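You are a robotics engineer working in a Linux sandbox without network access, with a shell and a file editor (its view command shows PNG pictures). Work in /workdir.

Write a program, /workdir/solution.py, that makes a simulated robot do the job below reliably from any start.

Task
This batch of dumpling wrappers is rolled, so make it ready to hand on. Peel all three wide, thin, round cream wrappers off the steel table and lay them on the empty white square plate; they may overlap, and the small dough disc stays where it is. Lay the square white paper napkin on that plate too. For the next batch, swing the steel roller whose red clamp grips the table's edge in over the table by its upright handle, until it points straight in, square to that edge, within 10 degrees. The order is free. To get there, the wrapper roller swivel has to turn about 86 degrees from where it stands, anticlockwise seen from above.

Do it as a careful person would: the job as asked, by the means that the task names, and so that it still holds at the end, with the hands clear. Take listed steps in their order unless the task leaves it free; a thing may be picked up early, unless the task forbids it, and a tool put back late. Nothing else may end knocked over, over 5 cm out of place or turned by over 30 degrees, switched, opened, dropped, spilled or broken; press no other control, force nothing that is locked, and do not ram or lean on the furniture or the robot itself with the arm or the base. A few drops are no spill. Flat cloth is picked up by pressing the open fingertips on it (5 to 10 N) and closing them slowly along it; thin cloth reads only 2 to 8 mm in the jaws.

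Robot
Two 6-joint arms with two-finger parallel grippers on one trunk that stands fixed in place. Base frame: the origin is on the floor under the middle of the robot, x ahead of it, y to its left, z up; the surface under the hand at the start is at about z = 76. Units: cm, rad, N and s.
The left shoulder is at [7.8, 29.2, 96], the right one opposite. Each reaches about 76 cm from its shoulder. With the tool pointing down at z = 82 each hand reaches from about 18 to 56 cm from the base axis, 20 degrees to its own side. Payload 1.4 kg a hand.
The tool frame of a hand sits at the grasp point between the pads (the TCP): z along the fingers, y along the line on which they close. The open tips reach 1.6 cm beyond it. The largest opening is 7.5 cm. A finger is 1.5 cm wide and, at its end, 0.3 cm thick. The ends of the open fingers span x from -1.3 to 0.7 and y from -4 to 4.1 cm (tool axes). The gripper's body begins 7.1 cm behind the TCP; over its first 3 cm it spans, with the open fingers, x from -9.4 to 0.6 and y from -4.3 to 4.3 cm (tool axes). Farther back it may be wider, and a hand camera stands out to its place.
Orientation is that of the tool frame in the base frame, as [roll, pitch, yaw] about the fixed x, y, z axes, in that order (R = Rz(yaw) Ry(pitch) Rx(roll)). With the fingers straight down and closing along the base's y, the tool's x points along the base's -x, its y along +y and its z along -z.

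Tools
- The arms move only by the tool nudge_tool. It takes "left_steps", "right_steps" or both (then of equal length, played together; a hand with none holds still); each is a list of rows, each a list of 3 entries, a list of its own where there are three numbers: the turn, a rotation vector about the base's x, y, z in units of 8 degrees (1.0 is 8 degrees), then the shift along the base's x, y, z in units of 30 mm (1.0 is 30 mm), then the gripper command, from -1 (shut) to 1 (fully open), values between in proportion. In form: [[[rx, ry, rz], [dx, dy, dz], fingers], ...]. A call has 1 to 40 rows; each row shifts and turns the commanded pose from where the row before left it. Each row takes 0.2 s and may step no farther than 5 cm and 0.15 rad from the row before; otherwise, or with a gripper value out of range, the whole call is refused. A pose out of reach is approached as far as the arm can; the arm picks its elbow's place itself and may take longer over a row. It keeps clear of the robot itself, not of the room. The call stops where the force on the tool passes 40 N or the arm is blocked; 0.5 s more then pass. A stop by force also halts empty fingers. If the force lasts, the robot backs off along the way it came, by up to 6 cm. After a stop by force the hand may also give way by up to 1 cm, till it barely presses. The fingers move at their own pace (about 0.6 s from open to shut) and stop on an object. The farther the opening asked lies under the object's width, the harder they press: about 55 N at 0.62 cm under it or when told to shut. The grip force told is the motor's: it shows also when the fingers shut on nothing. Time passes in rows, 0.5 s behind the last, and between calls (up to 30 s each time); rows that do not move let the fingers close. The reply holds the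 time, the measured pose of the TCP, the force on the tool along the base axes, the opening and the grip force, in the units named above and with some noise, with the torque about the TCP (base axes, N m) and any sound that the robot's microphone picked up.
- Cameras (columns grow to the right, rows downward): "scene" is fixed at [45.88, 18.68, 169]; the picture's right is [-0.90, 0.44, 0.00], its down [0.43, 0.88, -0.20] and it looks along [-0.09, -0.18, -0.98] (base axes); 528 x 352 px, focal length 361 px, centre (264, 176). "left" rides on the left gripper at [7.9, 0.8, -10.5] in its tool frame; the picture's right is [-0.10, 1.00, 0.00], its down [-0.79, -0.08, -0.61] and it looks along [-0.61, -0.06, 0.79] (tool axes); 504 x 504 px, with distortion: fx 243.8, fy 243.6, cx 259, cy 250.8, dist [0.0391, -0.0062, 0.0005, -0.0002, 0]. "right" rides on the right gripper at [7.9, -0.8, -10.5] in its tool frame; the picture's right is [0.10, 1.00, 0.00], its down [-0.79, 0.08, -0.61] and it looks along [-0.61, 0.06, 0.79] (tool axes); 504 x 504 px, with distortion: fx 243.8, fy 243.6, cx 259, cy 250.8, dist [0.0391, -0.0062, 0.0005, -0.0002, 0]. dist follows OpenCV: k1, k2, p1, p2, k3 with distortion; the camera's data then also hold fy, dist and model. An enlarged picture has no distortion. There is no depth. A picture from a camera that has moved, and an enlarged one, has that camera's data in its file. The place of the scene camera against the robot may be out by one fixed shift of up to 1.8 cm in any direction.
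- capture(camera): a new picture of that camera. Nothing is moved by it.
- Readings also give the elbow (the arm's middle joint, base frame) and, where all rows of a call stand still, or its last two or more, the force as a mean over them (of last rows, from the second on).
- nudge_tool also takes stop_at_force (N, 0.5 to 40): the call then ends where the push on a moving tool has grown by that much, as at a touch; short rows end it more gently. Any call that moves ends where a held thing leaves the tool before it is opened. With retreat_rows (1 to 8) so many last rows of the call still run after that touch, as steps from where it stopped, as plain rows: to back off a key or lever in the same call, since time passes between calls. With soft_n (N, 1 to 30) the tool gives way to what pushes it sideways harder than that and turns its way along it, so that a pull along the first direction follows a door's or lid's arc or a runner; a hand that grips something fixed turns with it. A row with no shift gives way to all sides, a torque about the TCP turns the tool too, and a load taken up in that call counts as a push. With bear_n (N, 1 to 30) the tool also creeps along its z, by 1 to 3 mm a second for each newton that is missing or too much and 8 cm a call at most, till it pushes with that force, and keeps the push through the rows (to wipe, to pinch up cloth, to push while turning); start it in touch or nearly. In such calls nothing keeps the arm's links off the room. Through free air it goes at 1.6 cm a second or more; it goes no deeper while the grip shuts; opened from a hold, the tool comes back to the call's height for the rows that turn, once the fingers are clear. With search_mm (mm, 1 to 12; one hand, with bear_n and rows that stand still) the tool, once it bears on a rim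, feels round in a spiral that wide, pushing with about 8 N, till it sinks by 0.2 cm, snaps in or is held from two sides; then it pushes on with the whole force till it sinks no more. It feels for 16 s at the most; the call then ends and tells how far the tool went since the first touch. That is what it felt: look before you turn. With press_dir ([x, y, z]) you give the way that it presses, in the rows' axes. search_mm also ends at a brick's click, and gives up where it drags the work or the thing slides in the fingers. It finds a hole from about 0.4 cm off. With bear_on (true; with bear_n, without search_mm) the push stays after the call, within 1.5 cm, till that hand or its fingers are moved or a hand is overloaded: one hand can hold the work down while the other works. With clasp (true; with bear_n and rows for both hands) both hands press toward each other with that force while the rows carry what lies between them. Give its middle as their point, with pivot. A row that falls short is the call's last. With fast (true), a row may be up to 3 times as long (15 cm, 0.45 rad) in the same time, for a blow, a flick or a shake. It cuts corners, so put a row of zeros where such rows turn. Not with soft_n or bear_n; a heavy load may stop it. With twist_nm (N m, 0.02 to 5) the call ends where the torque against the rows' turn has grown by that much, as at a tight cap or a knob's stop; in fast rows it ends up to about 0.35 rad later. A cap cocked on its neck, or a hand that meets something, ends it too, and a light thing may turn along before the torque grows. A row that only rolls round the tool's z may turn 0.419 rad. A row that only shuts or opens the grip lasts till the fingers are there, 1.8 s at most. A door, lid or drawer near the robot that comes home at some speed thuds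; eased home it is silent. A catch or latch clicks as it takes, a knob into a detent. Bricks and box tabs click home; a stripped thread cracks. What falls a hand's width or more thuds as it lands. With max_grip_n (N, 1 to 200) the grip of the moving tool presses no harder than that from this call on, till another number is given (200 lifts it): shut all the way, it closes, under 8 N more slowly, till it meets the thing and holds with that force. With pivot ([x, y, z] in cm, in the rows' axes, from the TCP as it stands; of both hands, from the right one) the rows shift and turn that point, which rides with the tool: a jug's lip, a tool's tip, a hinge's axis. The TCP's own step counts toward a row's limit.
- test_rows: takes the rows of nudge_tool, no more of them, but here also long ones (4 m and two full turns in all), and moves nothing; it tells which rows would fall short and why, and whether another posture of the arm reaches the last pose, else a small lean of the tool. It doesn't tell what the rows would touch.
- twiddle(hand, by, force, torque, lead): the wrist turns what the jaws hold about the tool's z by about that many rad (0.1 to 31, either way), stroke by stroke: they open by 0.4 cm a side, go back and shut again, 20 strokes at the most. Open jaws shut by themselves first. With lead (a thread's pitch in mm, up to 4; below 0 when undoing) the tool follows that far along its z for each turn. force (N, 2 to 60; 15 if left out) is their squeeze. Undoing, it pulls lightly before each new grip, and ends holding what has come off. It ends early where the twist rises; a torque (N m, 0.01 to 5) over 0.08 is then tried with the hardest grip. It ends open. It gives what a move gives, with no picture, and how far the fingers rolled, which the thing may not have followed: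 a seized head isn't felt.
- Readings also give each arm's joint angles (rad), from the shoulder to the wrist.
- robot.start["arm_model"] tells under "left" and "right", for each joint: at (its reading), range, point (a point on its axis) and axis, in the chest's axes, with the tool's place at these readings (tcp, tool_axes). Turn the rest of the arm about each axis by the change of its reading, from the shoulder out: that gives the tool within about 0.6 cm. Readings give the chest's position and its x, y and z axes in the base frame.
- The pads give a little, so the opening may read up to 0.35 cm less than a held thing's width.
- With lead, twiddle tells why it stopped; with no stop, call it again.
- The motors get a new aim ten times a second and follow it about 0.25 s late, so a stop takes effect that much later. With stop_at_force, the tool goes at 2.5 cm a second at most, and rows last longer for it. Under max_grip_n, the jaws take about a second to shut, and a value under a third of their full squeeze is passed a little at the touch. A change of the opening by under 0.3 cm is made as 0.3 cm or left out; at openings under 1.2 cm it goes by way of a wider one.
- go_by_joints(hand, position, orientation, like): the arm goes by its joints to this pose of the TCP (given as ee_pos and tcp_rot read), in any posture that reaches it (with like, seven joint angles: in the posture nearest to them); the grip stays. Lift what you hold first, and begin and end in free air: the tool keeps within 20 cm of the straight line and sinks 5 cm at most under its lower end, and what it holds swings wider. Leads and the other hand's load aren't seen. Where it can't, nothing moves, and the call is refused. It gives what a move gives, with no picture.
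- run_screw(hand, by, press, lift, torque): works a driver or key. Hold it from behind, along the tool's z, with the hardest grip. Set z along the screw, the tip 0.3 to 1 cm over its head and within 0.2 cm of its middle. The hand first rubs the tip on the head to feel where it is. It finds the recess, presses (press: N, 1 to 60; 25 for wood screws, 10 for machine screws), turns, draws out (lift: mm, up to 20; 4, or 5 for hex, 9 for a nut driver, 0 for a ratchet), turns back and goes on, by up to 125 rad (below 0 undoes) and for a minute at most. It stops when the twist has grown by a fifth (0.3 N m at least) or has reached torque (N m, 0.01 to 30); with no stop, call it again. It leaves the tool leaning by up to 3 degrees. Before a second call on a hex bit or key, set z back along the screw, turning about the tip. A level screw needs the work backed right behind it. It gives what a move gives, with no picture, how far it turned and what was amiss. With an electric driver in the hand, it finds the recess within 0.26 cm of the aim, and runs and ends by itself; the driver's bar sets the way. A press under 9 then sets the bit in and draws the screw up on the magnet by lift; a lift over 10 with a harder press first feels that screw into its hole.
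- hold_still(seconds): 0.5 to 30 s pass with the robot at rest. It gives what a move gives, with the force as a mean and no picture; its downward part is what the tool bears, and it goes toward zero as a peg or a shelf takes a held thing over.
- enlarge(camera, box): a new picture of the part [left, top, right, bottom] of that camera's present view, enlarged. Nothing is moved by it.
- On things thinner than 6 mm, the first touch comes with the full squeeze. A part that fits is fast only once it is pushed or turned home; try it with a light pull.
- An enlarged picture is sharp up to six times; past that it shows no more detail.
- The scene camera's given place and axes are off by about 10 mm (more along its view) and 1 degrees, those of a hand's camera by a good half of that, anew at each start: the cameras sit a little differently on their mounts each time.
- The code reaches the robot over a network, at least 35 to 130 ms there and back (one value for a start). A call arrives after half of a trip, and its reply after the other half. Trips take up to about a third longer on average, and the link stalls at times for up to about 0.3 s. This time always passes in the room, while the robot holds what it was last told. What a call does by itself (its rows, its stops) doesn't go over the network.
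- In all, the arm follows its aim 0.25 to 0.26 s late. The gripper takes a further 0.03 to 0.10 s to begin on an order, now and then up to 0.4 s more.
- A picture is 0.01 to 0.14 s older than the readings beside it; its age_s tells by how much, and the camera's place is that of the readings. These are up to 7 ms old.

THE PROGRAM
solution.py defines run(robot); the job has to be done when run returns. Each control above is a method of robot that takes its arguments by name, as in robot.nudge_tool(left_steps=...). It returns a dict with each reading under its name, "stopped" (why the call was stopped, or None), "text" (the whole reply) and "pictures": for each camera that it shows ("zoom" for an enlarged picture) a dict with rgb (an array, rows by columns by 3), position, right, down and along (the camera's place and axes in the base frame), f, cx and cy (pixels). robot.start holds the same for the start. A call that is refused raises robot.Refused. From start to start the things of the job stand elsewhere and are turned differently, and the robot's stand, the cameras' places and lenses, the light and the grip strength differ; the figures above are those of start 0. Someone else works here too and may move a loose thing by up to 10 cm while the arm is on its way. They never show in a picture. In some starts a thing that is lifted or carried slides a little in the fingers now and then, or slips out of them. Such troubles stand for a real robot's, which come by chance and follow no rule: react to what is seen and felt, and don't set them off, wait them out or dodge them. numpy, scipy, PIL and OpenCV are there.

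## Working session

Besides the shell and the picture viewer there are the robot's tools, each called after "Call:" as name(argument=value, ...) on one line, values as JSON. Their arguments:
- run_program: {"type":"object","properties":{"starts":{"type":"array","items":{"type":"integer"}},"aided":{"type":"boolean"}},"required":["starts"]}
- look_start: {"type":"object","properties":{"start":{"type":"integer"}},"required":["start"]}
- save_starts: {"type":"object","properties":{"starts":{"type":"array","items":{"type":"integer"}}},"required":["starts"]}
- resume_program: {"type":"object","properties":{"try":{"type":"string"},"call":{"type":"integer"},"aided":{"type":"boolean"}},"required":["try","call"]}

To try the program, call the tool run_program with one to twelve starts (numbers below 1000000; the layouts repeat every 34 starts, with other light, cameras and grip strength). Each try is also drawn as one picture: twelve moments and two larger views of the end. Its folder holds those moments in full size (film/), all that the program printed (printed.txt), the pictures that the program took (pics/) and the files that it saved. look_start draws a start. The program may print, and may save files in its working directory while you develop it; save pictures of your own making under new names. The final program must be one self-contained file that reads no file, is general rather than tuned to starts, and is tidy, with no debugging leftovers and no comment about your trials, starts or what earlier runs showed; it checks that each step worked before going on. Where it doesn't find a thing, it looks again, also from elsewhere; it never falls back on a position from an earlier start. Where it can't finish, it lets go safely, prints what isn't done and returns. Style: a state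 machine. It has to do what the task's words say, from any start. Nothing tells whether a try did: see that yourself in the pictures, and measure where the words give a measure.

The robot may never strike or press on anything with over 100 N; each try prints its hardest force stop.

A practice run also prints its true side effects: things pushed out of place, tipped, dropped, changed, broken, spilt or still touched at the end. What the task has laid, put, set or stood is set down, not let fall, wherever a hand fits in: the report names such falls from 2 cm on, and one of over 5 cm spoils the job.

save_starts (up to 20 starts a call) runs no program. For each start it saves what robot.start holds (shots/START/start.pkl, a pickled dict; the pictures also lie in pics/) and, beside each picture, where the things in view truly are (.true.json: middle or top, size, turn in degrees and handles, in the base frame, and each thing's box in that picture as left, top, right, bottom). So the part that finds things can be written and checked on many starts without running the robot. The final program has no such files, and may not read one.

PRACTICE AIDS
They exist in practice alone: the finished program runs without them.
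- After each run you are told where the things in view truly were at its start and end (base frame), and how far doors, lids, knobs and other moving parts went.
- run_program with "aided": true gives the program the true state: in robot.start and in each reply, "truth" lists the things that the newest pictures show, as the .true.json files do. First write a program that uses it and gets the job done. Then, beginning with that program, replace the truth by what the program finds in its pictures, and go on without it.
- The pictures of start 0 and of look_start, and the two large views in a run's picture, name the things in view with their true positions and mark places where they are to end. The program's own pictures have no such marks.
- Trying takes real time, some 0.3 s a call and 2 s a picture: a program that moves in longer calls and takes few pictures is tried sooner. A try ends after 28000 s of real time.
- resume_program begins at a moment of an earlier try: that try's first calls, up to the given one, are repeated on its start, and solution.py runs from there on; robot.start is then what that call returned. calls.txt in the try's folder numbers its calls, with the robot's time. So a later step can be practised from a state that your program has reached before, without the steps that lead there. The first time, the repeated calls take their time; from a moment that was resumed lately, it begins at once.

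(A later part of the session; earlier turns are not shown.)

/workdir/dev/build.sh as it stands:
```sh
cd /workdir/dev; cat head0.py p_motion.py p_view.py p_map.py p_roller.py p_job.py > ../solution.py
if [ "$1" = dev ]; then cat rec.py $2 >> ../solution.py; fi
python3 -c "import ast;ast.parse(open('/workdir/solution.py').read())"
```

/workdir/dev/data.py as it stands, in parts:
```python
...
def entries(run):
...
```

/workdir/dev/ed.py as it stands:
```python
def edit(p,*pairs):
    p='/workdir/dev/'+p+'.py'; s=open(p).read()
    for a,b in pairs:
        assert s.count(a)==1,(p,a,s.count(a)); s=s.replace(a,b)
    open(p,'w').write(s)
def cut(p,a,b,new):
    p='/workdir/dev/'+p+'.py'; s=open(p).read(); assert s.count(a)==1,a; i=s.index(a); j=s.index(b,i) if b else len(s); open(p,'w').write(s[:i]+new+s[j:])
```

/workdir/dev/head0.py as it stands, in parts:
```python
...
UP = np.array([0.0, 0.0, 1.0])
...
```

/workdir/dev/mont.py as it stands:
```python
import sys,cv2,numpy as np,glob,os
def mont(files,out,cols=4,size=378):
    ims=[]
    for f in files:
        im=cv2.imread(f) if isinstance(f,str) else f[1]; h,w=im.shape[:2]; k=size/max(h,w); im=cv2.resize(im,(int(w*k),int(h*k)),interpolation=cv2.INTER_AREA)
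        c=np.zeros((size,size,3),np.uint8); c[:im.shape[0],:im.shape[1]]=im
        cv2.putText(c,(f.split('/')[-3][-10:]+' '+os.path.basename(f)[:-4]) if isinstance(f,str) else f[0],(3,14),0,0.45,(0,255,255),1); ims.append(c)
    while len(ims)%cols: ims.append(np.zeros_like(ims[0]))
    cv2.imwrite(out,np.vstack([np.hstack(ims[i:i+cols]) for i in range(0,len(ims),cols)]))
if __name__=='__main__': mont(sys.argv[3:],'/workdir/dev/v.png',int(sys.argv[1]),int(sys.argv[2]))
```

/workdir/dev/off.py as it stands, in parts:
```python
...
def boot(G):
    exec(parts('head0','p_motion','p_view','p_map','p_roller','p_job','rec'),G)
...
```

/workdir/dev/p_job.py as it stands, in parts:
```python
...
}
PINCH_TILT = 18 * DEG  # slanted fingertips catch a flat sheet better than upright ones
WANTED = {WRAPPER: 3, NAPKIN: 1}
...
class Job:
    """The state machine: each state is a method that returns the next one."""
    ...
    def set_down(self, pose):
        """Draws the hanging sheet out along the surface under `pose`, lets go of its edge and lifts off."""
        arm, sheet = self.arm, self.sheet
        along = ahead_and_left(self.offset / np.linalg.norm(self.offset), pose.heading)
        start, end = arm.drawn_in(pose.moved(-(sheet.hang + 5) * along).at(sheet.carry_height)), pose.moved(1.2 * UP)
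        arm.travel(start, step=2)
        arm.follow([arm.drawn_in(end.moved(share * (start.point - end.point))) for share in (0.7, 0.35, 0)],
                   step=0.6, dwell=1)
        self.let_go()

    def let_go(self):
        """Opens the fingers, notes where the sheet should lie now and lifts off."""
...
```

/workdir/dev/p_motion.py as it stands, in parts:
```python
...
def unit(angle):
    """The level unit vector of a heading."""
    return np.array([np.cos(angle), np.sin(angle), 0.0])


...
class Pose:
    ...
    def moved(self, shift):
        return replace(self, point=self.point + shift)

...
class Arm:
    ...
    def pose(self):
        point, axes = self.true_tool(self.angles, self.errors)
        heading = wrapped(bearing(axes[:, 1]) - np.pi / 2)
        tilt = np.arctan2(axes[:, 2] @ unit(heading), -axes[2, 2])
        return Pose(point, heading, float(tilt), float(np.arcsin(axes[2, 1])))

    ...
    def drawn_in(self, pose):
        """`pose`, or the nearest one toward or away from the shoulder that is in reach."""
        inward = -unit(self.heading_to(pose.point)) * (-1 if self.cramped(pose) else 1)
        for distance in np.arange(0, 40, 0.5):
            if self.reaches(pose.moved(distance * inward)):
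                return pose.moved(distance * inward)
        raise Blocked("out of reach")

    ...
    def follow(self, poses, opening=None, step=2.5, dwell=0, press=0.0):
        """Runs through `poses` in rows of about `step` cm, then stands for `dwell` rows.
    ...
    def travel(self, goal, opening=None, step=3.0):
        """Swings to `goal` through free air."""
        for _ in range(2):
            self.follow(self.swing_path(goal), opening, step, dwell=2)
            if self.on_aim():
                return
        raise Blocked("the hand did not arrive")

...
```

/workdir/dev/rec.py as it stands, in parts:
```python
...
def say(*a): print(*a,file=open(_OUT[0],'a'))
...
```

View /workdir/dev/v.png

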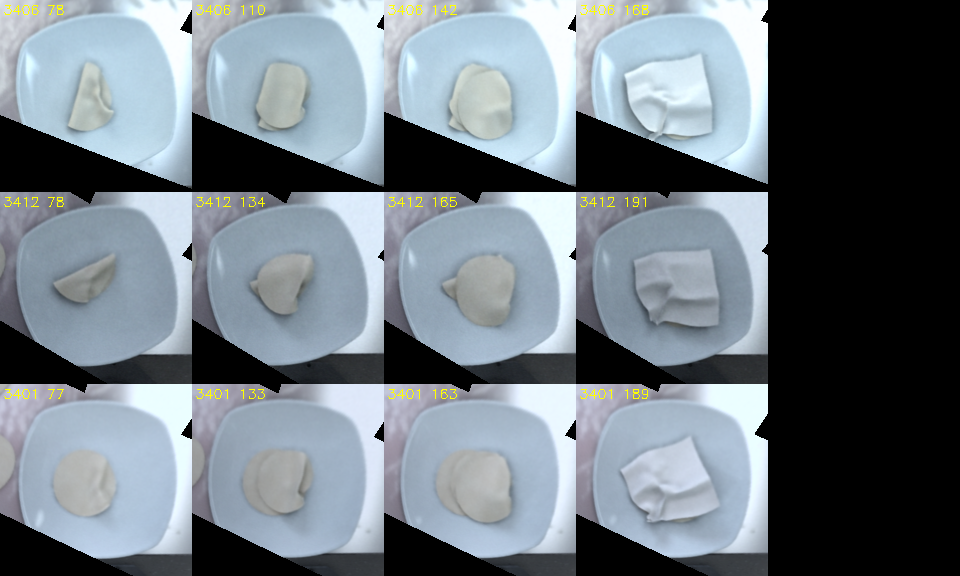

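```bash
cd /workdir/dev; cat > t41.py <<'EOF'
from off import *
boot(globals()); G=globals()
import glob
out=[]
for run in sys.argv[1:]:
    run=os.path.basename(run); st,P,L=entries(run)
    for p in [p for p in P if p['tag']=='carry'][:2]:
        out.append((run[-4:]+' z%.1f'%p['r'][p['cam']+'_ee_pos'][2],np.ascontiguousarray(np.asarray(p['pic']['rgb'])[130:290,175:335]).astype(np.uint8)))
mont.mont(out,'/workdir/dev/v.png',6,170)
EOF
python3 t41.py ../runs/032_start{3406,3412,3401,3403,3418,3427}
```

```text
(no output)
```

View /workdir/dev/v.png

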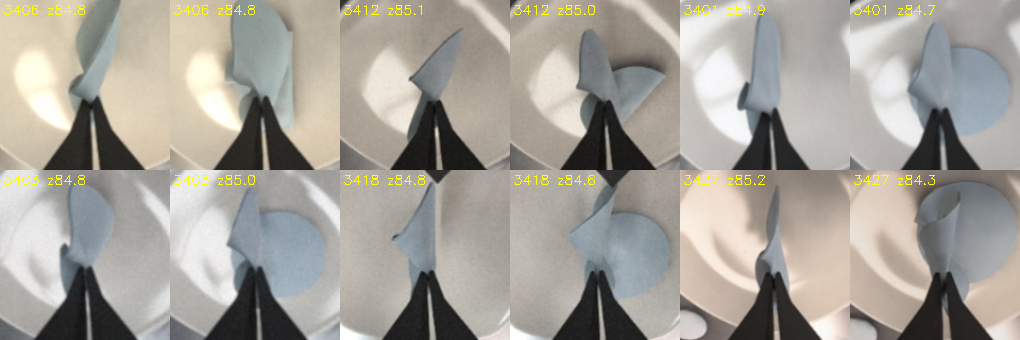

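```bash
cd /workdir/dev; cat > /tmp/e8.py <<'EOF'
import sys; sys.path.insert(0,'/workdir/dev')
from ed import *
cut('p_job','        start, end = arm.drawn_in(pose.moved(-(sheet.hang + 5)','        self.let_go()\n\n    def let_go','''        end = pose.moved(1.2 * UP)
        stroke, fall = (sheet.hang + 7) * along, (sheet.carry_height - end.point[2]) * UP
        glide = [arm.drawn_in(end.moved(left ** 2.5 * fall - left * stroke)) for left in np.linspace(1, 0, 7)]
        arm.travel(glide[0], step=2)
        arm.follow(glide[1:], step=0.7, dwell=1)
''')
edit('p_job',('PINCH_TILT = 18','PINCH_TILT = 24'))
EOF
python3 /tmp/e8.py; cat > x6.py <<'EOF'

# fake disturbances: shift what the program believes by 9 cm after the first survey
_survey=Job.survey
def survey(self):
    nxt=_survey(self)
    if self.count['survey']==1:
        rng=np.random.default_rng(int(self.plate.centre[0]*100))
        for s in self.loose+[self.plate]: s.centre=s.centre+9.5*unit(rng.uniform(0,7)); say('FAKE',s.shape.name,s.centre[:2])
    return nxt
survey.__name__='survey'; Job.survey=survey
EOF
sh build.sh dev
```

```text
(no output)
```

Call:
run_program(starts=[3406,3412,3419], aided=true)

```text
start 3406: the program ran to its end; ended at 388 s after 226 calls; force stops 0; side effects: none; picture: runs/033_start3406/film.png
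truly, at the start (base frame, cm): finished dumpling wrapper middle [59.0, 36.0, 76.1], its own corners [[56.2, 38.9, 76.1], [56.2, 33.3, 76.1], [61.9, 33.0, 76.1], [61.8, 38.7, 76.1]], 100% lying open; plate of wrappers middle [46.4, 18.3, 77.0], turned -169.0 degrees; finished dumpling wrapper middle [47.0, 36.0, 76.1], its own corners [[44.1, 38.9, 76.1], [44.2, 33.2, 76.1], [50.0, 33.0, 76.1], [49.9, 38.9, 76.1]], 100% lying open; finished dumpling wrapper middle [65.0, 24.0, 76.1], its own corners [[62.2, 27.0, 76.1], [61.9, 21.1, 76.1], [68.1, 21.5, 76.1], [68.0, 26.8, 76.1]], 100% lying open; paper napkin middle [65.0, 7.0, 76.1], its own corners [[58.9, 10.5, 76.0], [60.9, 1.3, 76.0], [70.5, 3.1, 76.0], [68.7, 12.4, 76.1]], 100% lying open; wrapper roller swivel middle [37.6, -7.1, 78.1], turned to 0.0 degrees (shut 0.0, open 360.0); dough disc middle [45.0, 1.0, 76.5]; wrapper roller middle [39.0, -20.6, 78.0], turned to 0.0 degrees (shut 0.0, open 360.0); wrapper roller handle middle [40.8, -33.0, 81.7], turned to -0.0 degrees (shut 0.0, open 30.0); dough piece middle [72.9, 14.9, 77.2]; dough piece middle [76.1, 8.1, 77.2]; dough piece middle [78.2, 14.6, 77.2]
truly, at the end (base frame, cm): plate of wrappers middle [46.4, 18.3, 77.0], turned -169.0 degrees; finished dumpling wrapper middle [44.5, 17.3, 77.5], its own corners [[40.8, 17.6, 77.2], [42.8, 15.5, 77.8], [48.0, 17.0, 77.2], [45.8, 20.5, 77.1]], 80% lying open; finished dumpling wrapper middle [44.7, 17.9, 76.9], its own corners [[41.9, 20.9, 76.9], [41.6, 15.1, 77.2], [47.7, 15.3, 76.9], [47.7, 20.6, 76.9]], 100% lying open; paper napkin middle [45.5, 17.3, 78.3], its own corners [[40.4, 18.8, 79.0], [44.6, 13.0, 78.6], [50.2, 13.7, 79.8], [48.4, 22.2, 76.8]], 70% lying open; wrapper roller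 swivel middle [38.1, -6.6, 78.1], turned to 83.6 degrees (shut 0.0, open 360.0)
truly, parts that move: wrapper roller swivel turns from 0 (shut) to 360 (open) degrees: 0 at the start, -1.9 to 83.6 on the way, 83.6 at the end; wrapper roller turns from 0 (shut) to 360 (open) degrees: 0 at the start, -1052.3 to 23.8 on the way, -1052.3 at the end; wrapper roller handle turns from 0 (shut) to 30 (open) degrees: -0 at the start, -0 to -0 on the way, -0 at the end
Done.

start 3412: the program ran to its end; ended at 299 s after 159 calls; force stops 0; side effects: none; picture: runs/033_start3412/film.png
truly, at the start (base frame, cm): finished dumpling wrapper middle [54.0, 31.0, 76.1], its own corners [[51.2, 33.9, 76.1], [51.2, 28.3, 76.1], [56.9, 28.0, 76.1], [56.8, 33.8, 76.1]], 100% lying open; plate of wrappers middle [38.6, 15.5, 77.0], turned 13.0 degrees; finished dumpling wrapper middle [42.0, 31.0, 76.1], its own corners [[39.1, 33.9, 76.1], [39.2, 28.2, 76.1], [45.0, 28.0, 76.1], [44.9, 33.9, 76.1]], 100% lying open; finished dumpling wrapper middle [60.0, 19.0, 76.1], its own corners [[57.2, 22.0, 76.1], [56.9, 16.1, 76.1], [63.1, 16.5, 76.1], [63.0, 21.8, 76.1]], 100% lying open; paper napkin middle [60.0, 2.0, 76.1], its own corners [[53.9, 5.5, 76.0], [55.9, -3.7, 76.0], [65.5, -1.9, 76.0], [63.7, 7.4, 76.1]], 100% lying open; wrapper roller swivel middle [32.6, -12.1, 78.1], turned to 0.0 degrees (shut 0.0, open 360.0); wrapper roller middle [34.1, -25.6, 78.0], turned to 0.0 degrees (shut 0.0, open 360.0); wrapper roller handle middle [35.8, -38.0, 81.7], turned to -0.0 degrees (shut 0.0, open 30.0); dough disc middle [40.0, -4.0, 76.5]; dough piece middle [65.2, -17.9, 77.2]; dough piece middle [66.6, -15.3, 77.3]; dough piece middle [70.8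, -16.7, 77.1]; dough piece middle [69.9, -11.8, 77.2]; dough piece middle [72.2, -22.4, 77.2]; dough piece middle [72.9, -18.8, 77.1]; dough piece middle [67.9, 9.9, 77.2]
truly, at the end (base frame, cm): finished dumpling wrapper middle [37.8, 13.7, 77.4], its own corners [[36.1, 16.7, 77.0], [34.5, 12.2, 78.0], [39.8, 12.7, 77.1], [41.4, 14.5, 77.0]], 81% lying open; plate of wrappers middle [38.6, 15.5, 77.0], turned 13.0 degrees; finished dumpling wrapper middle [37.8, 14.7, 77.6], its own corners [[35.2, 17.6, 77.0], [35.0, 13.2, 78.7], [40.2, 12.2, 77.7], [40.9, 16.6, 76.9]], 86% lying open; finished dumpling wrapper middle [37.6, 13.8, 77.0], its own corners [[35.7, 16.9, 76.9], [34.1, 13.0, 76.9], [40.0, 11.6, 76.9], [41.2, 15.1, 76.9]], 86% lying open; paper napkin middle [38.3, 16.1, 77.9], its own corners [[34.2, 18.1, 79.3], [35.4, 11.8, 81.3], [44.0, 13.1, 77.3], [40.4, 21.8, 77.1]], 82% lying open; wrapper roller swivel middle [33.1, -11.6, 78.1], turned to 84.0 degrees (shut 0.0, open 360.0)
truly, parts that move: wrapper roller swivel turns from 0 (shut) to 360 (open) degrees: 0 at the start, -2.9 to 84 on the way, 84 at the end; wrapper roller turns from 0 (shut) to 360 (open) degrees: 0 at the start, -1057 to 35.7 on the way, -1057 at the end; wrapper roller handle turns from 0 (shut) to 30 (open) degrees: -0 at the start, -0 to -0 on the way, -0 at the end
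Done.

start 3419: the program ran to its end; ended at 349 s after 174 calls; force stops 0; side effects: none; picture: runs/033_start3419/film.png
truly, at the start (base frame, cm): finished dumpling wrapper middle [64.0, 31.0, 76.1], its own corners [[61.2, 33.9, 76.1], [61.2, 28.3, 76.1], [66.9, 28.0, 76.1], [66.8, 33.7, 76.1]], 100% lying open; plate of wrappers middle [48.8, 11.0, 77.0], turned -68.0 degrees; finished dumpling wrapper middle [52.0, 31.0, 76.1], its own corners [[49.1, 33.9, 76.1], [49.2, 28.2, 76.1], [55.0, 28.0, 76.1], [54.9, 33.9, 76.1]], 100% lying open; finished dumpling wrapper middle [70.0, 19.0, 76.1], its own corners [[67.2, 22.0, 76.1], [66.9, 16.1, 76.1], [73.1, 16.5, 76.1], [73.0, 21.8, 76.1]], 100% lying open; paper napkin middle [70.0, 2.0, 76.1], its own corners [[63.9, 5.5, 76.0], [65.9, -3.7, 76.0], [75.5, -1.9, 76.0], [73.7, 7.4, 76.1]], 100% lying open; wrapper roller swivel middle [42.6, -12.1, 78.1], turned to 0.0 degrees (shut 0.0, open 360.0); wrapper roller middle [44.0, -25.6, 78.0], turned to 0.0 degrees (shut 0.0, open 360.0); dough disc middle [50.0, -4.0, 76.5]; wrapper roller handle middle [45.8, -38.0, 81.7], turned to -0.0 degrees (shut 0.0, open 30.0)
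truly, at the end (base frame, cm): finished dumpling wrapper middle [46.3, 8.8, 77.3], its own corners [[43.9, 11.3, 77.0], [43.5, 6.4, 77.9], [48.3, 8.2, 77.0], [49.5, 10.4, 77.0]], 84% lying open; plate of wrappers middle [48.8, 11.0, 77.0], turned -68.0 degrees; finished dumpling wrapper middle [46.7, 10.6, 77.3], its own corners [[43.6, 13.2, 77.0], [44.3, 7.9, 77.8], [49.5, 8.2, 77.4], [49.4, 13.2, 76.9]], 95% lying open; finished dumpling wrapper middle [46.2, 8.9, 77.0], its own corners [[44.3, 12.1, 76.9], [42.6, 7.3, 77.3], [48.7, 6.6, 76.9], [49.8, 10.4, 76.9]], 92% lying open; paper napkin middle [48.5, 12.6, 78.0], its own corners [[45.6, 15.3, 80.0], [44.0, 9.0, 78.6], [53.3, 9.4, 80.3], [50.8, 17.8, 77.2]], 72% lying open; wrapper roller swivel middle [43.1, -11.6, 78.1], turned to 87.2 degrees (shut 0.0, open 360.0)
truly, parts that move: wrapper roller swivel turns from 0 (shut) to 360 (open) degrees: 0 at the start, -1.6 to 87.2 on the way, 87.2 at the end; wrapper roller turns from 0 (shut) to 360 (open) degrees: 0 at the start, -1097.4 to 19.4 on the way, -1097.4 at the end; wrapper roller handle turns from 0 (shut) to 30 (open) degrees: -0 at the start, -0 to -0 on the way, -0 at the end
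Done.
```

```bash
cd /workdir; ls; ls dev; wc -l dev/head0.py dev/p_*.py
```

```text
dev
pics
runs
shots
solution.py
start0
build.sh
cal2.pkl
calib.pkl
common.py
crop.py
data.py
e1.py
e2.py
e3.py
e4.py
e5.py
e6.py
e7.py
e8.py
e9.py
ed.py
h.png
head0.py
kin.py
left_med.png
lib0.py
m0.png
m18.png
m27.png
m9.png
mock.py
mont.py
off.py
p_job.py
p_job_v1.py
p_job_v2.py
p_map.py
p_map_v1.py
p_motion.py
p_motion_v1.py
p_roller.py
p_view.py
plot.py
rec.py
right_med.png
runmock.py
show.sh
t1.py
t10.py
t11.py
t12.py
t13.py
t14.py
t15.py
t16.py
t17.py
t18.py
t19.py
t2.py
t20.py
t21.py
t22.py
t23.py
t24.py
t25.py
t26.py
t27.py
t28.py
t29.py
t3.py
t30.py
t31.py
t32.py
t33.py
t34.py
t35.py
t36.py
t37.py
t38.py
t39.py
t4.py
t40.py
t41.py
t5.pkl
t5.py
t6.py
t7.py
t8.py
t9.py
v.png
vis0.py
vis1.py
x1.py
x2.py
x3.py
x4.py
x5.py
x6.py
    33 dev/head0.py
   488 dev/p_job.py
   374 dev/p_job_v1.py
   451 dev/p_job_v2.py
   217 dev/p_map.py
   183 dev/p_map_v1.py
   361 dev/p_motion.py
   226 dev/p_motion_v1.py
    72 dev/p_roller.py
   203 dev/p_view.py
  2608 total
```

```bash
cd /workdir/dev; cat p_job.py
```

```text
# ---------------------------------------------------------------- the job

@dataclass(frozen=True)
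class Grip:
    """A way to pinch up a sheet."""
    short: float    # where the fingertips come down: so far short of its middle,
    aside: float    # and so far to the side that faces the plate
    opening: float
    press: float


# The grips for each kind of sheet, flat or not; later tries take the later ones.
# A sheet that is pinched near its edge hangs like a curtain and can be drawn out flat again.
GRIPS = {
    (WRAPPER, True): [Grip(0, 2.3, 2.2, 8), Grip(0, 2.1, 2.5, 8), Grip(0, 1.8, 3, 8), Grip(0, 1.4, 3.8, 9),
                      Grip(0, 0.5, 5.5, 8)],
    (WRAPPER, False): [Grip(0, 2, 2.2, 7), Grip(0, 1.9, 2.5, 8), Grip(0, 1, 3, 8), Grip(0, 0.3, 5, 8)],
    (NAPKIN, True): [Grip(3.8, 0, 2, 7), Grip(3.3, 0, 2.3, 8), Grip(3, 0, 3.3, 9), Grip(2, 0, 5, 8)],
    (NAPKIN, False): [Grip(3, 0, 2.2, 7), Grip(2.5, 0, 2.5, 8), Grip(0.5, 0, 3.5, 8), Grip(0.5, 0, 6.5, 8)],
}
PINCH_TILT = 24 * DEG  # slanted fingertips catch a flat sheet better than upright ones
WANTED = {WRAPPER: 3, NAPKIN: 1}

# Poses of a survey: heading to the arm's own side (degrees), span, height over the table, tilt (degrees).
SURVEY = [(-35, 27, 25, 6), (0, 24, 25, 2), (35, 26, 27, 10), (68, 27, 25, 4),
          (55, 42, 24, 20), (22, 43, 27, 26), (-5, 44, 24, 20), (-30, 44, 26, 28)]


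@dataclass(eq=False)
class Sheet:
    """A wrapper or the napkin, not yet on the plate."""
    shape: Shape
    centre: np.ndarray
    flat: bool = True
    misses: int = 0
    touched: bool = False
    astray: bool = False  # whether it has left the hand other than as planned

    @property
    def grip(self):
        grips = GRIPS[self.shape, self.flat]
        return grips[self.misses % len(grips)]

    @property
    def hang(self):
        """How far it hangs down from the fingers."""
        grip = self.grip
        return max(self.shape.half + grip.short + grip.aside - (grip.opening / 2 if grip.aside else 0.3), 3)

    @property
    def carry_height(self):
        """The height of the hand at which it just clears the plate's rim."""
        return TOUCH + PLATE.z - TABLE + self.hang + 0.5


def way_in(grasp):
    """The poses that lead to a grasp of the roller's handle."""
    return [grasp.back(back).moved(up * UP) for back, up in ((7, 10), (6, 3), (3, 1.5))]


class Job:
    """The state machine: each state is a method that returns the next one."""

    def __init__(self, robot):
        self.robot = robot
        self.arms = [Arm(robot, "left"), Arm(robot, "right")]
        self.count = Counter()    # of the tries that are limited
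        self.first_plan = None    # the table as it was found,
        self.bare = None          # and where it had nothing cream but the wrappers
        self.edge = self.plate = None
        self.loose, self.laid = [], Counter()
        self.sheet = self.grasp = None
        self.origin = None        # where the held sheet's middle lay,
        self.offset = None        # and the pinch's place from there: ahead and left
        self.holding = None       # the sheet or "handle"
        self.load = Counter()     # what showed on the plate at the last look, cm²
        self.roller = self.handle = self.arc = None
        self.roller_done = False

    def run(self):
        state = self.survey
        while state:
            try:
                state = state()
            except Blocked as trouble:
                print(f"Stopped in {state.__name__}: {trouble}")
                state = self.recover if self.may("stop", 25) else self.finish if self.may("finish", 3) else None
        self.report()

    def may(self, what, limit):
        """Counts one more try at something, and tells whether it is still within its limit."""
        self.count[what] += 1
        return self.count[what] <= limit

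    def use(self, arm):
        for other in self.arms:
            if other is not arm:
                other.park()
        self.arm = arm

    def view(self):
        return View(self.robot.capture(camera=self.arm.side)["pictures"][self.arm.side], self.arm)

    def view_from(self, pose):
        self.arm.fly(pose)
        return self.view()

    def on_table(self, plan):
        """The mask of places on the table, beside the plate, that an arm might reach."""
        near = np.any([plan.within(arm.shoulder, 76) for arm in self.arms], 0)
        inside = self.edge.depth(plan.points) > 1 if self.edge else True
        return near & inside & (~self.plate.covers(plan.points, 1) if self.plate else True)

    def sheets_in(self, plan, shape, where):
        """The sheets of this shape that a plan shows within a mask, flat ones first."""
        where = where & self.on_table(plan)
        sheets = [Sheet(shape, each.centre) for each in plan.find(shape, where)]
        if self.first_plan and shape is WRAPPER:
            for sheet in sheets:
                where &= ~plan.within(sheet.centre, shape.half + 0.8)
            where &= self.first_plan.read(self.bare * 1.0, plan.points) > 0.5
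            sheets += [Sheet(shape, point, flat=False) for point in plan.cream_patches(where)]
        return sheets

    # ------------------------------------------------------------ overview

    def survey(self):
        """Looks over the whole table with both hands, each time from other places."""
        rounds, views = self.count["survey"], []
        self.count["survey"] += 1
        for arm in self.arms[::-1]:
            self.use(arm)
            arm.rise(CLEAR)
            for heading, span, height, tilt in SURVEY:
                heading += (0, 14, -7, 7)[rounds % 4]
                pose = arm.out(arm.outward * heading * DEG, span + 2 * (rounds % 3), TABLE + height, tilt * DEG)
                views.append(self.view_from(arm.nearest(pose)))
        if rounds == 0:
            calibrate(self.arms, views)
        plan, rims = (Plan(views, (42, 0), np.array([48, 100]), z) for z in (WRAPPER.z, PLATE.z))
        self.edge = self.edge or find_edge(plan)
        if self.edge and self.roller is None:
            self.roller = find_roller(views, self.edge)
        self.plate = None
        self.plate = next(iter(rims.find(PLATE, self.on_table(rims))), None)
        if self.first_plan is None:
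            wrappers = plan.find(WRAPPER, self.on_table(plan))[:WANTED[WRAPPER]]
            for arm in self.arms:
                balance(arm, views, wrappers + [self.plate] * bool(self.plate))
            plan = self.first_plan = Plan(views, (42, 0), np.array([48, 100]), WRAPPER.z)
            self.bare = np.any([plan.within(each.centre, 6) for each in wrappers] + [plan.tint < -0.02], 0)
        for shape, wanted in WANTED.items():
            if found := self.sheets_in(plan, shape, True)[:wanted - self.laid[shape]]:
                self.loose = [sheet for sheet in self.loose if sheet.shape is not shape] + found
        return self.choose

    def choose(self):
        """Takes up what comes next: the wrappers from far to near, the napkin, the roller."""
        for shape, wanted in WANTED.items():
            if self.laid[shape] >= wanted or self.count[shape] >= 10 * wanted:
                continue
            options = [(sheet, arm) for sheet in self.loose
                       if sheet.shape is shape and self.plate and (arm := self.arm_for(sheet))]
            if options:
                self.sheet, arm = max(options, key=lambda option: option[1].span_to(option[0].centre))
                self.count[shape] += 1
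                self.use(arm)
                return self.look
            if self.may(("search", shape), 3):
                return self.survey
        if not self.roller_done:
            if self.roller is not None and self.may("handle", 8):
                return self.find_handle
            if self.roller is None and self.may("search for the roller", 2):
                return self.survey
        return self.finish

    # ------------------------------------------------------------ sheets

    def plan_grasp(self, arm, sheet):
        """The pose in which this arm would pinch the sheet, with its offset from the middle; or None."""
        grip, heading = sheet.grip, arm.heading_to(sheet.centre)
        side = np.copysign(1, wrapped(arm.heading_to(self.plate.centre) - heading))
        for shorter in (0, 1, 2):
            offset = np.array([-min(grip.short + shorter, sheet.shape.half - 1), side * grip.aside / (1 + shorter / 3)])
            point = self.beside_plate(sheet.centre + ahead_and_left(offset, heading), grip.opening, heading)
            if pose := arm.leaning(arm.slanted(arm.over(point, TOUCH), PINCH_TILT)):
                return pose.back(np.sin(pose.tilt)), ((point - sheet.centre) @ turn_matrix(heading * UP))[:2]
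        return None

    def beside_plate(self, point, opening, heading):
        """`point`, moved away from the plate till both fingertips come down on the table."""
        tips = np.outer([-opening / 2, opening / 2], unit(heading + np.pi / 2))
        while self.plate.covers(point + tips, 1).any():
            point = point + 0.2 * unit(bearing(point - self.plate.centre))
        return point

    def arm_for(self, sheet):
        """The arm that has to lean least to take this sheet to the plate; None if neither can."""
        strains = {}
        for arm in self.arms:
            planned, down = self.plan_grasp(arm, sheet), self.over_plate(arm, self.plate.centre)
            if planned and down:
                strains[arm] = max(planned[0].tilt, down.tilt) + 3 * DEG * (arm is not self.arm)
        return min(strains, key=strains.get, default=None)

    def over_plate(self, arm, point):
        """The pose with the fingertips on the plate's floor at or near `point`; None if out of reach.

        A hand that leaned farther would bring its camera down on the rim.
        """
        pose = arm.toward(arm.over(point, TOUCH + PLATE_FLOOR), 43 * DEG)
        return pose if apart(pose.point, self.plate.centre) < apart(point, self.plate.centre) + 2 else None

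    def refind_sheet(self, place, radius):
        """Looks for the sheet on the table round a place, and tells whether it is there."""
        steps = [(2, 0)] if self.sheet.shape is WRAPPER else [(2, -8), (2, 8), (0, 0)]
        return self.spot([self.view_from(self.arm.facing(place, 16, each)) for each in steps], place, radius)

    def spot(self, views, place, radius):
        """Takes the sheet's place from these views, and tells whether they show it."""
        sheet = self.sheet
        plan = Plan(views, place, radius + 7, sheet.shape.z)
        where = plan.within(place, radius)
        for other in self.loose:
            if other is not sheet and other.shape is sheet.shape:
                where &= ~plan.within(other.centre, sheet.shape.half + 0.8)
        found = self.sheets_in(plan, sheet.shape, where)
        if found:
            nearest = min(found, key=lambda each: apart(each.centre, place) + 10 * (not each.flat))
            sheet.centre, sheet.flat = nearest.centre, nearest.flat
        return bool(found)

    def lies_near(self, place, radius):
        """Whether the sheet lies on the table round a place. A mere patch may be a gleam: it must show twice."""
        sheet = self.sheet
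        return self.refind_sheet(place, radius) and (
            sheet.flat or self.spot([self.view_from(self.arm.facing(sheet.centre, 11, (0, 4)))], sheet.centre, 5))

    def refind_plate(self, view):
        plan = Plan([view], self.plate.centre, 27, PLATE.z)
        found = plan.find(PLATE, plan.within(self.plate.centre, 15))
        self.plate = max(found, key=lambda each: each.edge * each.seen, default=self.plate)
        return bool(found)

    def look(self):
        """Finds the sheet anew from over it and then from close by, since it may have been moved."""
        arm, sheet, known = self.arm, self.sheet, self.sheet.centre
        if self.refind_sheet(known, 15):
            if apart(known, sheet.centre) < 3:
                self.spot([self.view_from(arm.facing(sheet.centre, 7, most=45 * DEG))], sheet.centre, 6)
        elif sheet.shape is NAPKIN and sheet.touched:
            sheet.flat = False  # creased paper hardly shows on the floury steel: it is felt for where it was left
        else:
            self.loose.remove(sheet)
            return self.choose
        planned = self.plan_grasp(arm, sheet)
        if planned is None or apart(known, sheet.centre) >= 3:
            return self.choose
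        self.origin, (self.grasp, self.offset) = sheet.centre, planned
        return self.pinch

    def pinch(self):
        """Presses the open fingertips on the sheet, closes them slowly along it and peels it up."""
        arm, sheet, grasp, grip = self.arm, self.sheet, self.grasp, self.sheet.grip
        arm.follow([arm.drawn_in(grasp.moved(3 * UP))], grip.opening, step=1.5, dwell=1)
        sheet.touched = True
        arm.follow([grasp], step=0.6)
        arm.follow([grasp], step=0.5, press=grip.press, dwell=1)
        if sheet.flat and (sheet.shape is WRAPPER or sheet.misses):
            grasp = arm.find_level(grasp, grip.press)
        arm.ease_fingers(1.5, 0.35)
        arm.shut(200)
        if arm.pinching:
            self.holding = sheet
            arm.follow([grasp], step=0.8)
            arm.rise(sheet.carry_height, step=1.0)
            return self.carry
        sheet.misses += 1
        if arm.width > HELD:
            arm.ease_fingers(arm.width + 1)
        arm.follow([grasp, arm.drawn_in(grasp.moved(UP))], step=0.5)
        arm.ease_fingers(max(arm.opening, grip.opening))
        arm.rise(TOUCH + 6)
        if sheet.misses >= 8:
            self.loose.remove(sheet)
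        return self.choose

    def carry(self):
        """Brings the sheet, low over the table, to the plate and makes sure of where the plate stands."""
        arm, before = self.arm, self.plate.centre
        down = arm.toward(arm.over(before, TOUCH), 43 * DEG)
        for extra in (0, 8):
            arm.travel(arm.drawn_in(down.back(3).at(self.sheet.carry_height + extra)), step=2)
            if not arm.pinching:
                return self.recover
            if self.refind_plate(self.view()):
                moved = apart(before, self.plate.centre) > 3
                return self.carry if moved and self.may("follow the plate", 10) else self.lay
        self.plate = None
        return self.put_back

    def lay(self):
        """Lays the sheet on the plate: the wrappers in a row like shingles, the napkin across them."""
        arm, centre = self.arm, self.plate.centre
        slot = (0, 2 * (1 - self.laid[WRAPPER])) if self.sheet.shape is WRAPPER else (-0.5, 0)
        point = centre + ahead_and_left(slot, self.arms[0].heading_to(centre))
        offset = self.offset * max(0, 1 - 1 / np.linalg.norm(self.offset))
        pose = self.over_plate(arm, point + ahead_and_left(offset, arm.heading_to(point)))
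        if pose is None:
            return self.put_back
        self.set_down(pose)
        return self.check

    def put_back(self):
        """Returns the sheet to where it lay, for the plate is not to be seen or reached."""
        self.set_down(self.grasp)
        return self.choose

    def set_down(self, pose):
        """Draws the hanging sheet out along the surface under `pose`, lets go of its edge and lifts off."""
        arm, sheet = self.arm, self.sheet
        along = ahead_and_left(self.offset / np.linalg.norm(self.offset), pose.heading)
        end = pose.moved(1.2 * UP)
        stroke, fall = (sheet.hang + 7) * along, (sheet.carry_height - end.point[2]) * UP
        glide = [arm.drawn_in(end.moved(left ** 2.5 * fall - left * stroke)) for left in np.linspace(1, 0, 7)]
        arm.travel(glide[0], step=2)
        arm.follow(glide[1:], step=0.7, dwell=1)
        self.let_go()

    def let_go(self):
        """Opens the fingers, notes where the sheet should lie now and lifts off."""
        arm, sheet, pose = self.arm, self.sheet, self.arm.pose
        self.holding, sheet.astray = None, not arm.pinching
        sheet.misses += sheet.astray
        sheet.centre = pose.point - ahead_and_left(self.offset, pose.heading)
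        arm.ease_fingers(3)
        arm.rise(max(pose.point[2], TOUCH + 8), step=1.0)

    def look_at_plate(self):
        before = self.plate.centre
        view = self.view_from(self.arm.facing(before, 18, (2, 0)))
        self.refind_plate(view)
        self.sheet.astray |= apart(before, self.plate.centre) > 2
        return Plan([view], self.plate.centre, 12, TABLE + PLATE_FLOOR)

    def check(self):
        """Looks whether the sheet that has left the hand lies on the plate, on its rim or on the table."""
        sheet, expected, plan = self.sheet, self.sheet.centre, self.look_at_plate()
        load = plan.load_of(self.plate)
        more = {shape: load[shape] - self.load[shape] for shape in WANTED}
        shows = more[WRAPPER] > 6 if sheet.shape is WRAPPER else more[NAPKIN] - more[WRAPPER] > 22
        if sheet.astray and shows and self.plan_drawing_in(plan.overhang(self.plate, sheet.shape)):
            return self.draw_in
        if (sheet.astray or not shows) and (self.lies_near(expected, 12) or self.lies_near(self.origin, 6)):
            return self.choose
        sheet.centre, on_floor = expected, self.plate.covers(expected, -3)
        if not (shows or on_floor) and self.plate.covers(expected) and self.plan_drawing_in(expected):
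            return self.draw_in
        if shows or on_floor and load[sheet.shape] > 25:
            self.laid[sheet.shape] += 1
            self.load = load
        if shows or on_floor or sheet.shape is WRAPPER:
            self.loose.remove(sheet)
        return self.choose

    def plan_drawing_in(self, point):
        """Plans to set the fingertips on the plate's slope near a point, and tells whether that can be done."""
        if point is None or not self.may("draw in", 8):
            return False
        while not self.plate.covers(point, -2):
            point = point + 0.2 * unit(bearing(self.plate.centre - point))
        self.grasp = self.over_plate(self.arm, point)
        return self.grasp is not None

    def draw_in(self):
        """Draws a sheet in from the plate's rim with the shut fingertips."""
        arm, start = self.arm, self.grasp.back(np.sin(self.grasp.tilt))
        stroke = 5.5 * unit(bearing(self.plate.centre - start.point))
        arm.travel(arm.drawn_in(start.moved(5 * UP)), 0.0, step=2)
        arm.follow([start], step=0.6, press=3, dwell=1)
        arm.follow([arm.drawn_in(start.moved(stroke))], step=0.4, press=3)
        self.sheet.centre = self.sheet.centre + stroke
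        arm.rise(TOUCH + 8, step=1.0)
        return self.check

    # ------------------------------------------------------------ roller

    def plan_arc(self, arm, handle):
        """The poses in which this arm would lead the handle round till the roller points in; or None."""
        pivot = self.edge.pivot
        now, radius = bearing(handle - pivot), apart(handle, pivot)
        turn = wrapped(self.edge.inward - now)
        turn += np.sign(turn) * 4 * DEG  # the soft arm stops short by about as much
        headings = now + np.linspace(0, turn, int(abs(turn) / (3 * DEG)) + 2)
        for margin, tilt, aside in itertools.product((1.5, 0), range(40, 70, 5), (0, 15, -15, 30, -30)):
            z = HANDLE_GRIP + 0.13 * max(tilt - 50, 0)  # so that the hand's camera stays clear of the roller
            arc = [Pose(at_height(pivot + radius * unit(heading), z), heading + aside * DEG, tilt * DEG)
                   for heading in headings]
            farthest = [pose.moved(margin * unit(arm.heading_to(pose.point))) for pose in (arc[-1], arc[0])]
            if all(map(arm.reaches, farthest + way_in(arc[0]) + arc[::3])):
                return arc
        return None

    def find_handle(self):
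        """Looks at the handle from over the roller, and decides whether the roller has to be swung."""
        handle = self.edge.handle(self.roller)
        middle = handle + self.edge.handle(self.edge.inward)
        arms = sorted(self.arms, key=lambda arm: arm.span_to(middle / 2))
        arm = next((arm for arm in arms if self.plan_arc(arm, handle)), None)
        if arm is None:
            return self.finish
        self.use(arm)
        arm.rise(CLEAR)
        views = []
        for steps in ((-8, 0), (-12, 5), (-4, -5)):
            pose = Pose(at_height(handle + ahead_and_left(steps, self.roller), TABLE + 23), self.roller, 15 * DEG)
            views.append(self.view_from(arm.nearest(pose)))
            if (found := find_handle(views[-1], self.edge, self.roller)) is not None:
                self.roller = bearing(found - self.edge.pivot)
                self.roller_done = abs(wrapped(self.roller - self.edge.inward)) < 5 * DEG
                self.arc = None if self.roller_done else self.plan_arc(arm, found)
                return self.grip_handle if self.arc else self.choose
        self.roller = None
        return self.choose

    def grip_handle(self):
        """Comes down behind the handle, and slides the open fingers round it."""
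        arm, (above, behind, near) = self.arm, way_in(self.arc[0])
        arm.travel(above, MAX_OPENING)
        arm.follow([behind], step=1.5)
        self.holding = "handle"
        arm.follow([near, self.arc[0]], step=1.0, dwell=1)
        arm.shut(25)
        return self.swing if 1.5 < arm.width < 4.5 else self.leave_handle

    def swing(self):
        self.arm.follow(self.arc[1:], step=0.8, dwell=2)
        return self.leave_handle

    def leave_handle(self):
        arm = self.arm
        pose = replace(arm.pose, roll=0.0)
        self.roller = bearing(pose.point - self.edge.pivot)
        arm.ease_fingers(MAX_OPENING, 1)
        arm.follow([arm.drawn_in(pose.back(3 * share).moved(2 * share * UP)) for share in (1, 2)], step=1.0)
        self.holding = None
        arm.rise(CLEAR)
        return self.choose

    # ------------------------------------------------------------ trouble and end

    def recover(self):
        """Goes on from a move that was cut short."""
        arm = self.arm
        if self.holding == "handle":
            return self.leave_handle
        if self.holding and arm.pinching:
            arm.rise(self.sheet.carry_height)
            return self.carry if self.may("carry on", 6) else self.put_back
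        if self.holding:
            self.let_go()
            return self.check
        arm.rise(CLEAR)
        return self.choose

    def finish(self):
        """Lets go of whatever is held, and takes both hands away."""
        if self.holding == "handle":
            self.leave_handle()
        elif self.holding:
            self.set_down(self.grasp)
        for arm in self.arms:
            arm.park()

    def report(self):
        missing = [f"{wanted - self.laid[shape]} {shape.name}(s) not seen on the plate"
                   for shape, wanted in WANTED.items() if self.laid[shape] < wanted]
        if not self.roller_done:
            missing.append("the roller not seen to point straight in")
        print("Not done: " + "; ".join(missing) + "." if missing else "Done.")


def run(robot):
    Job(robot).run()
```

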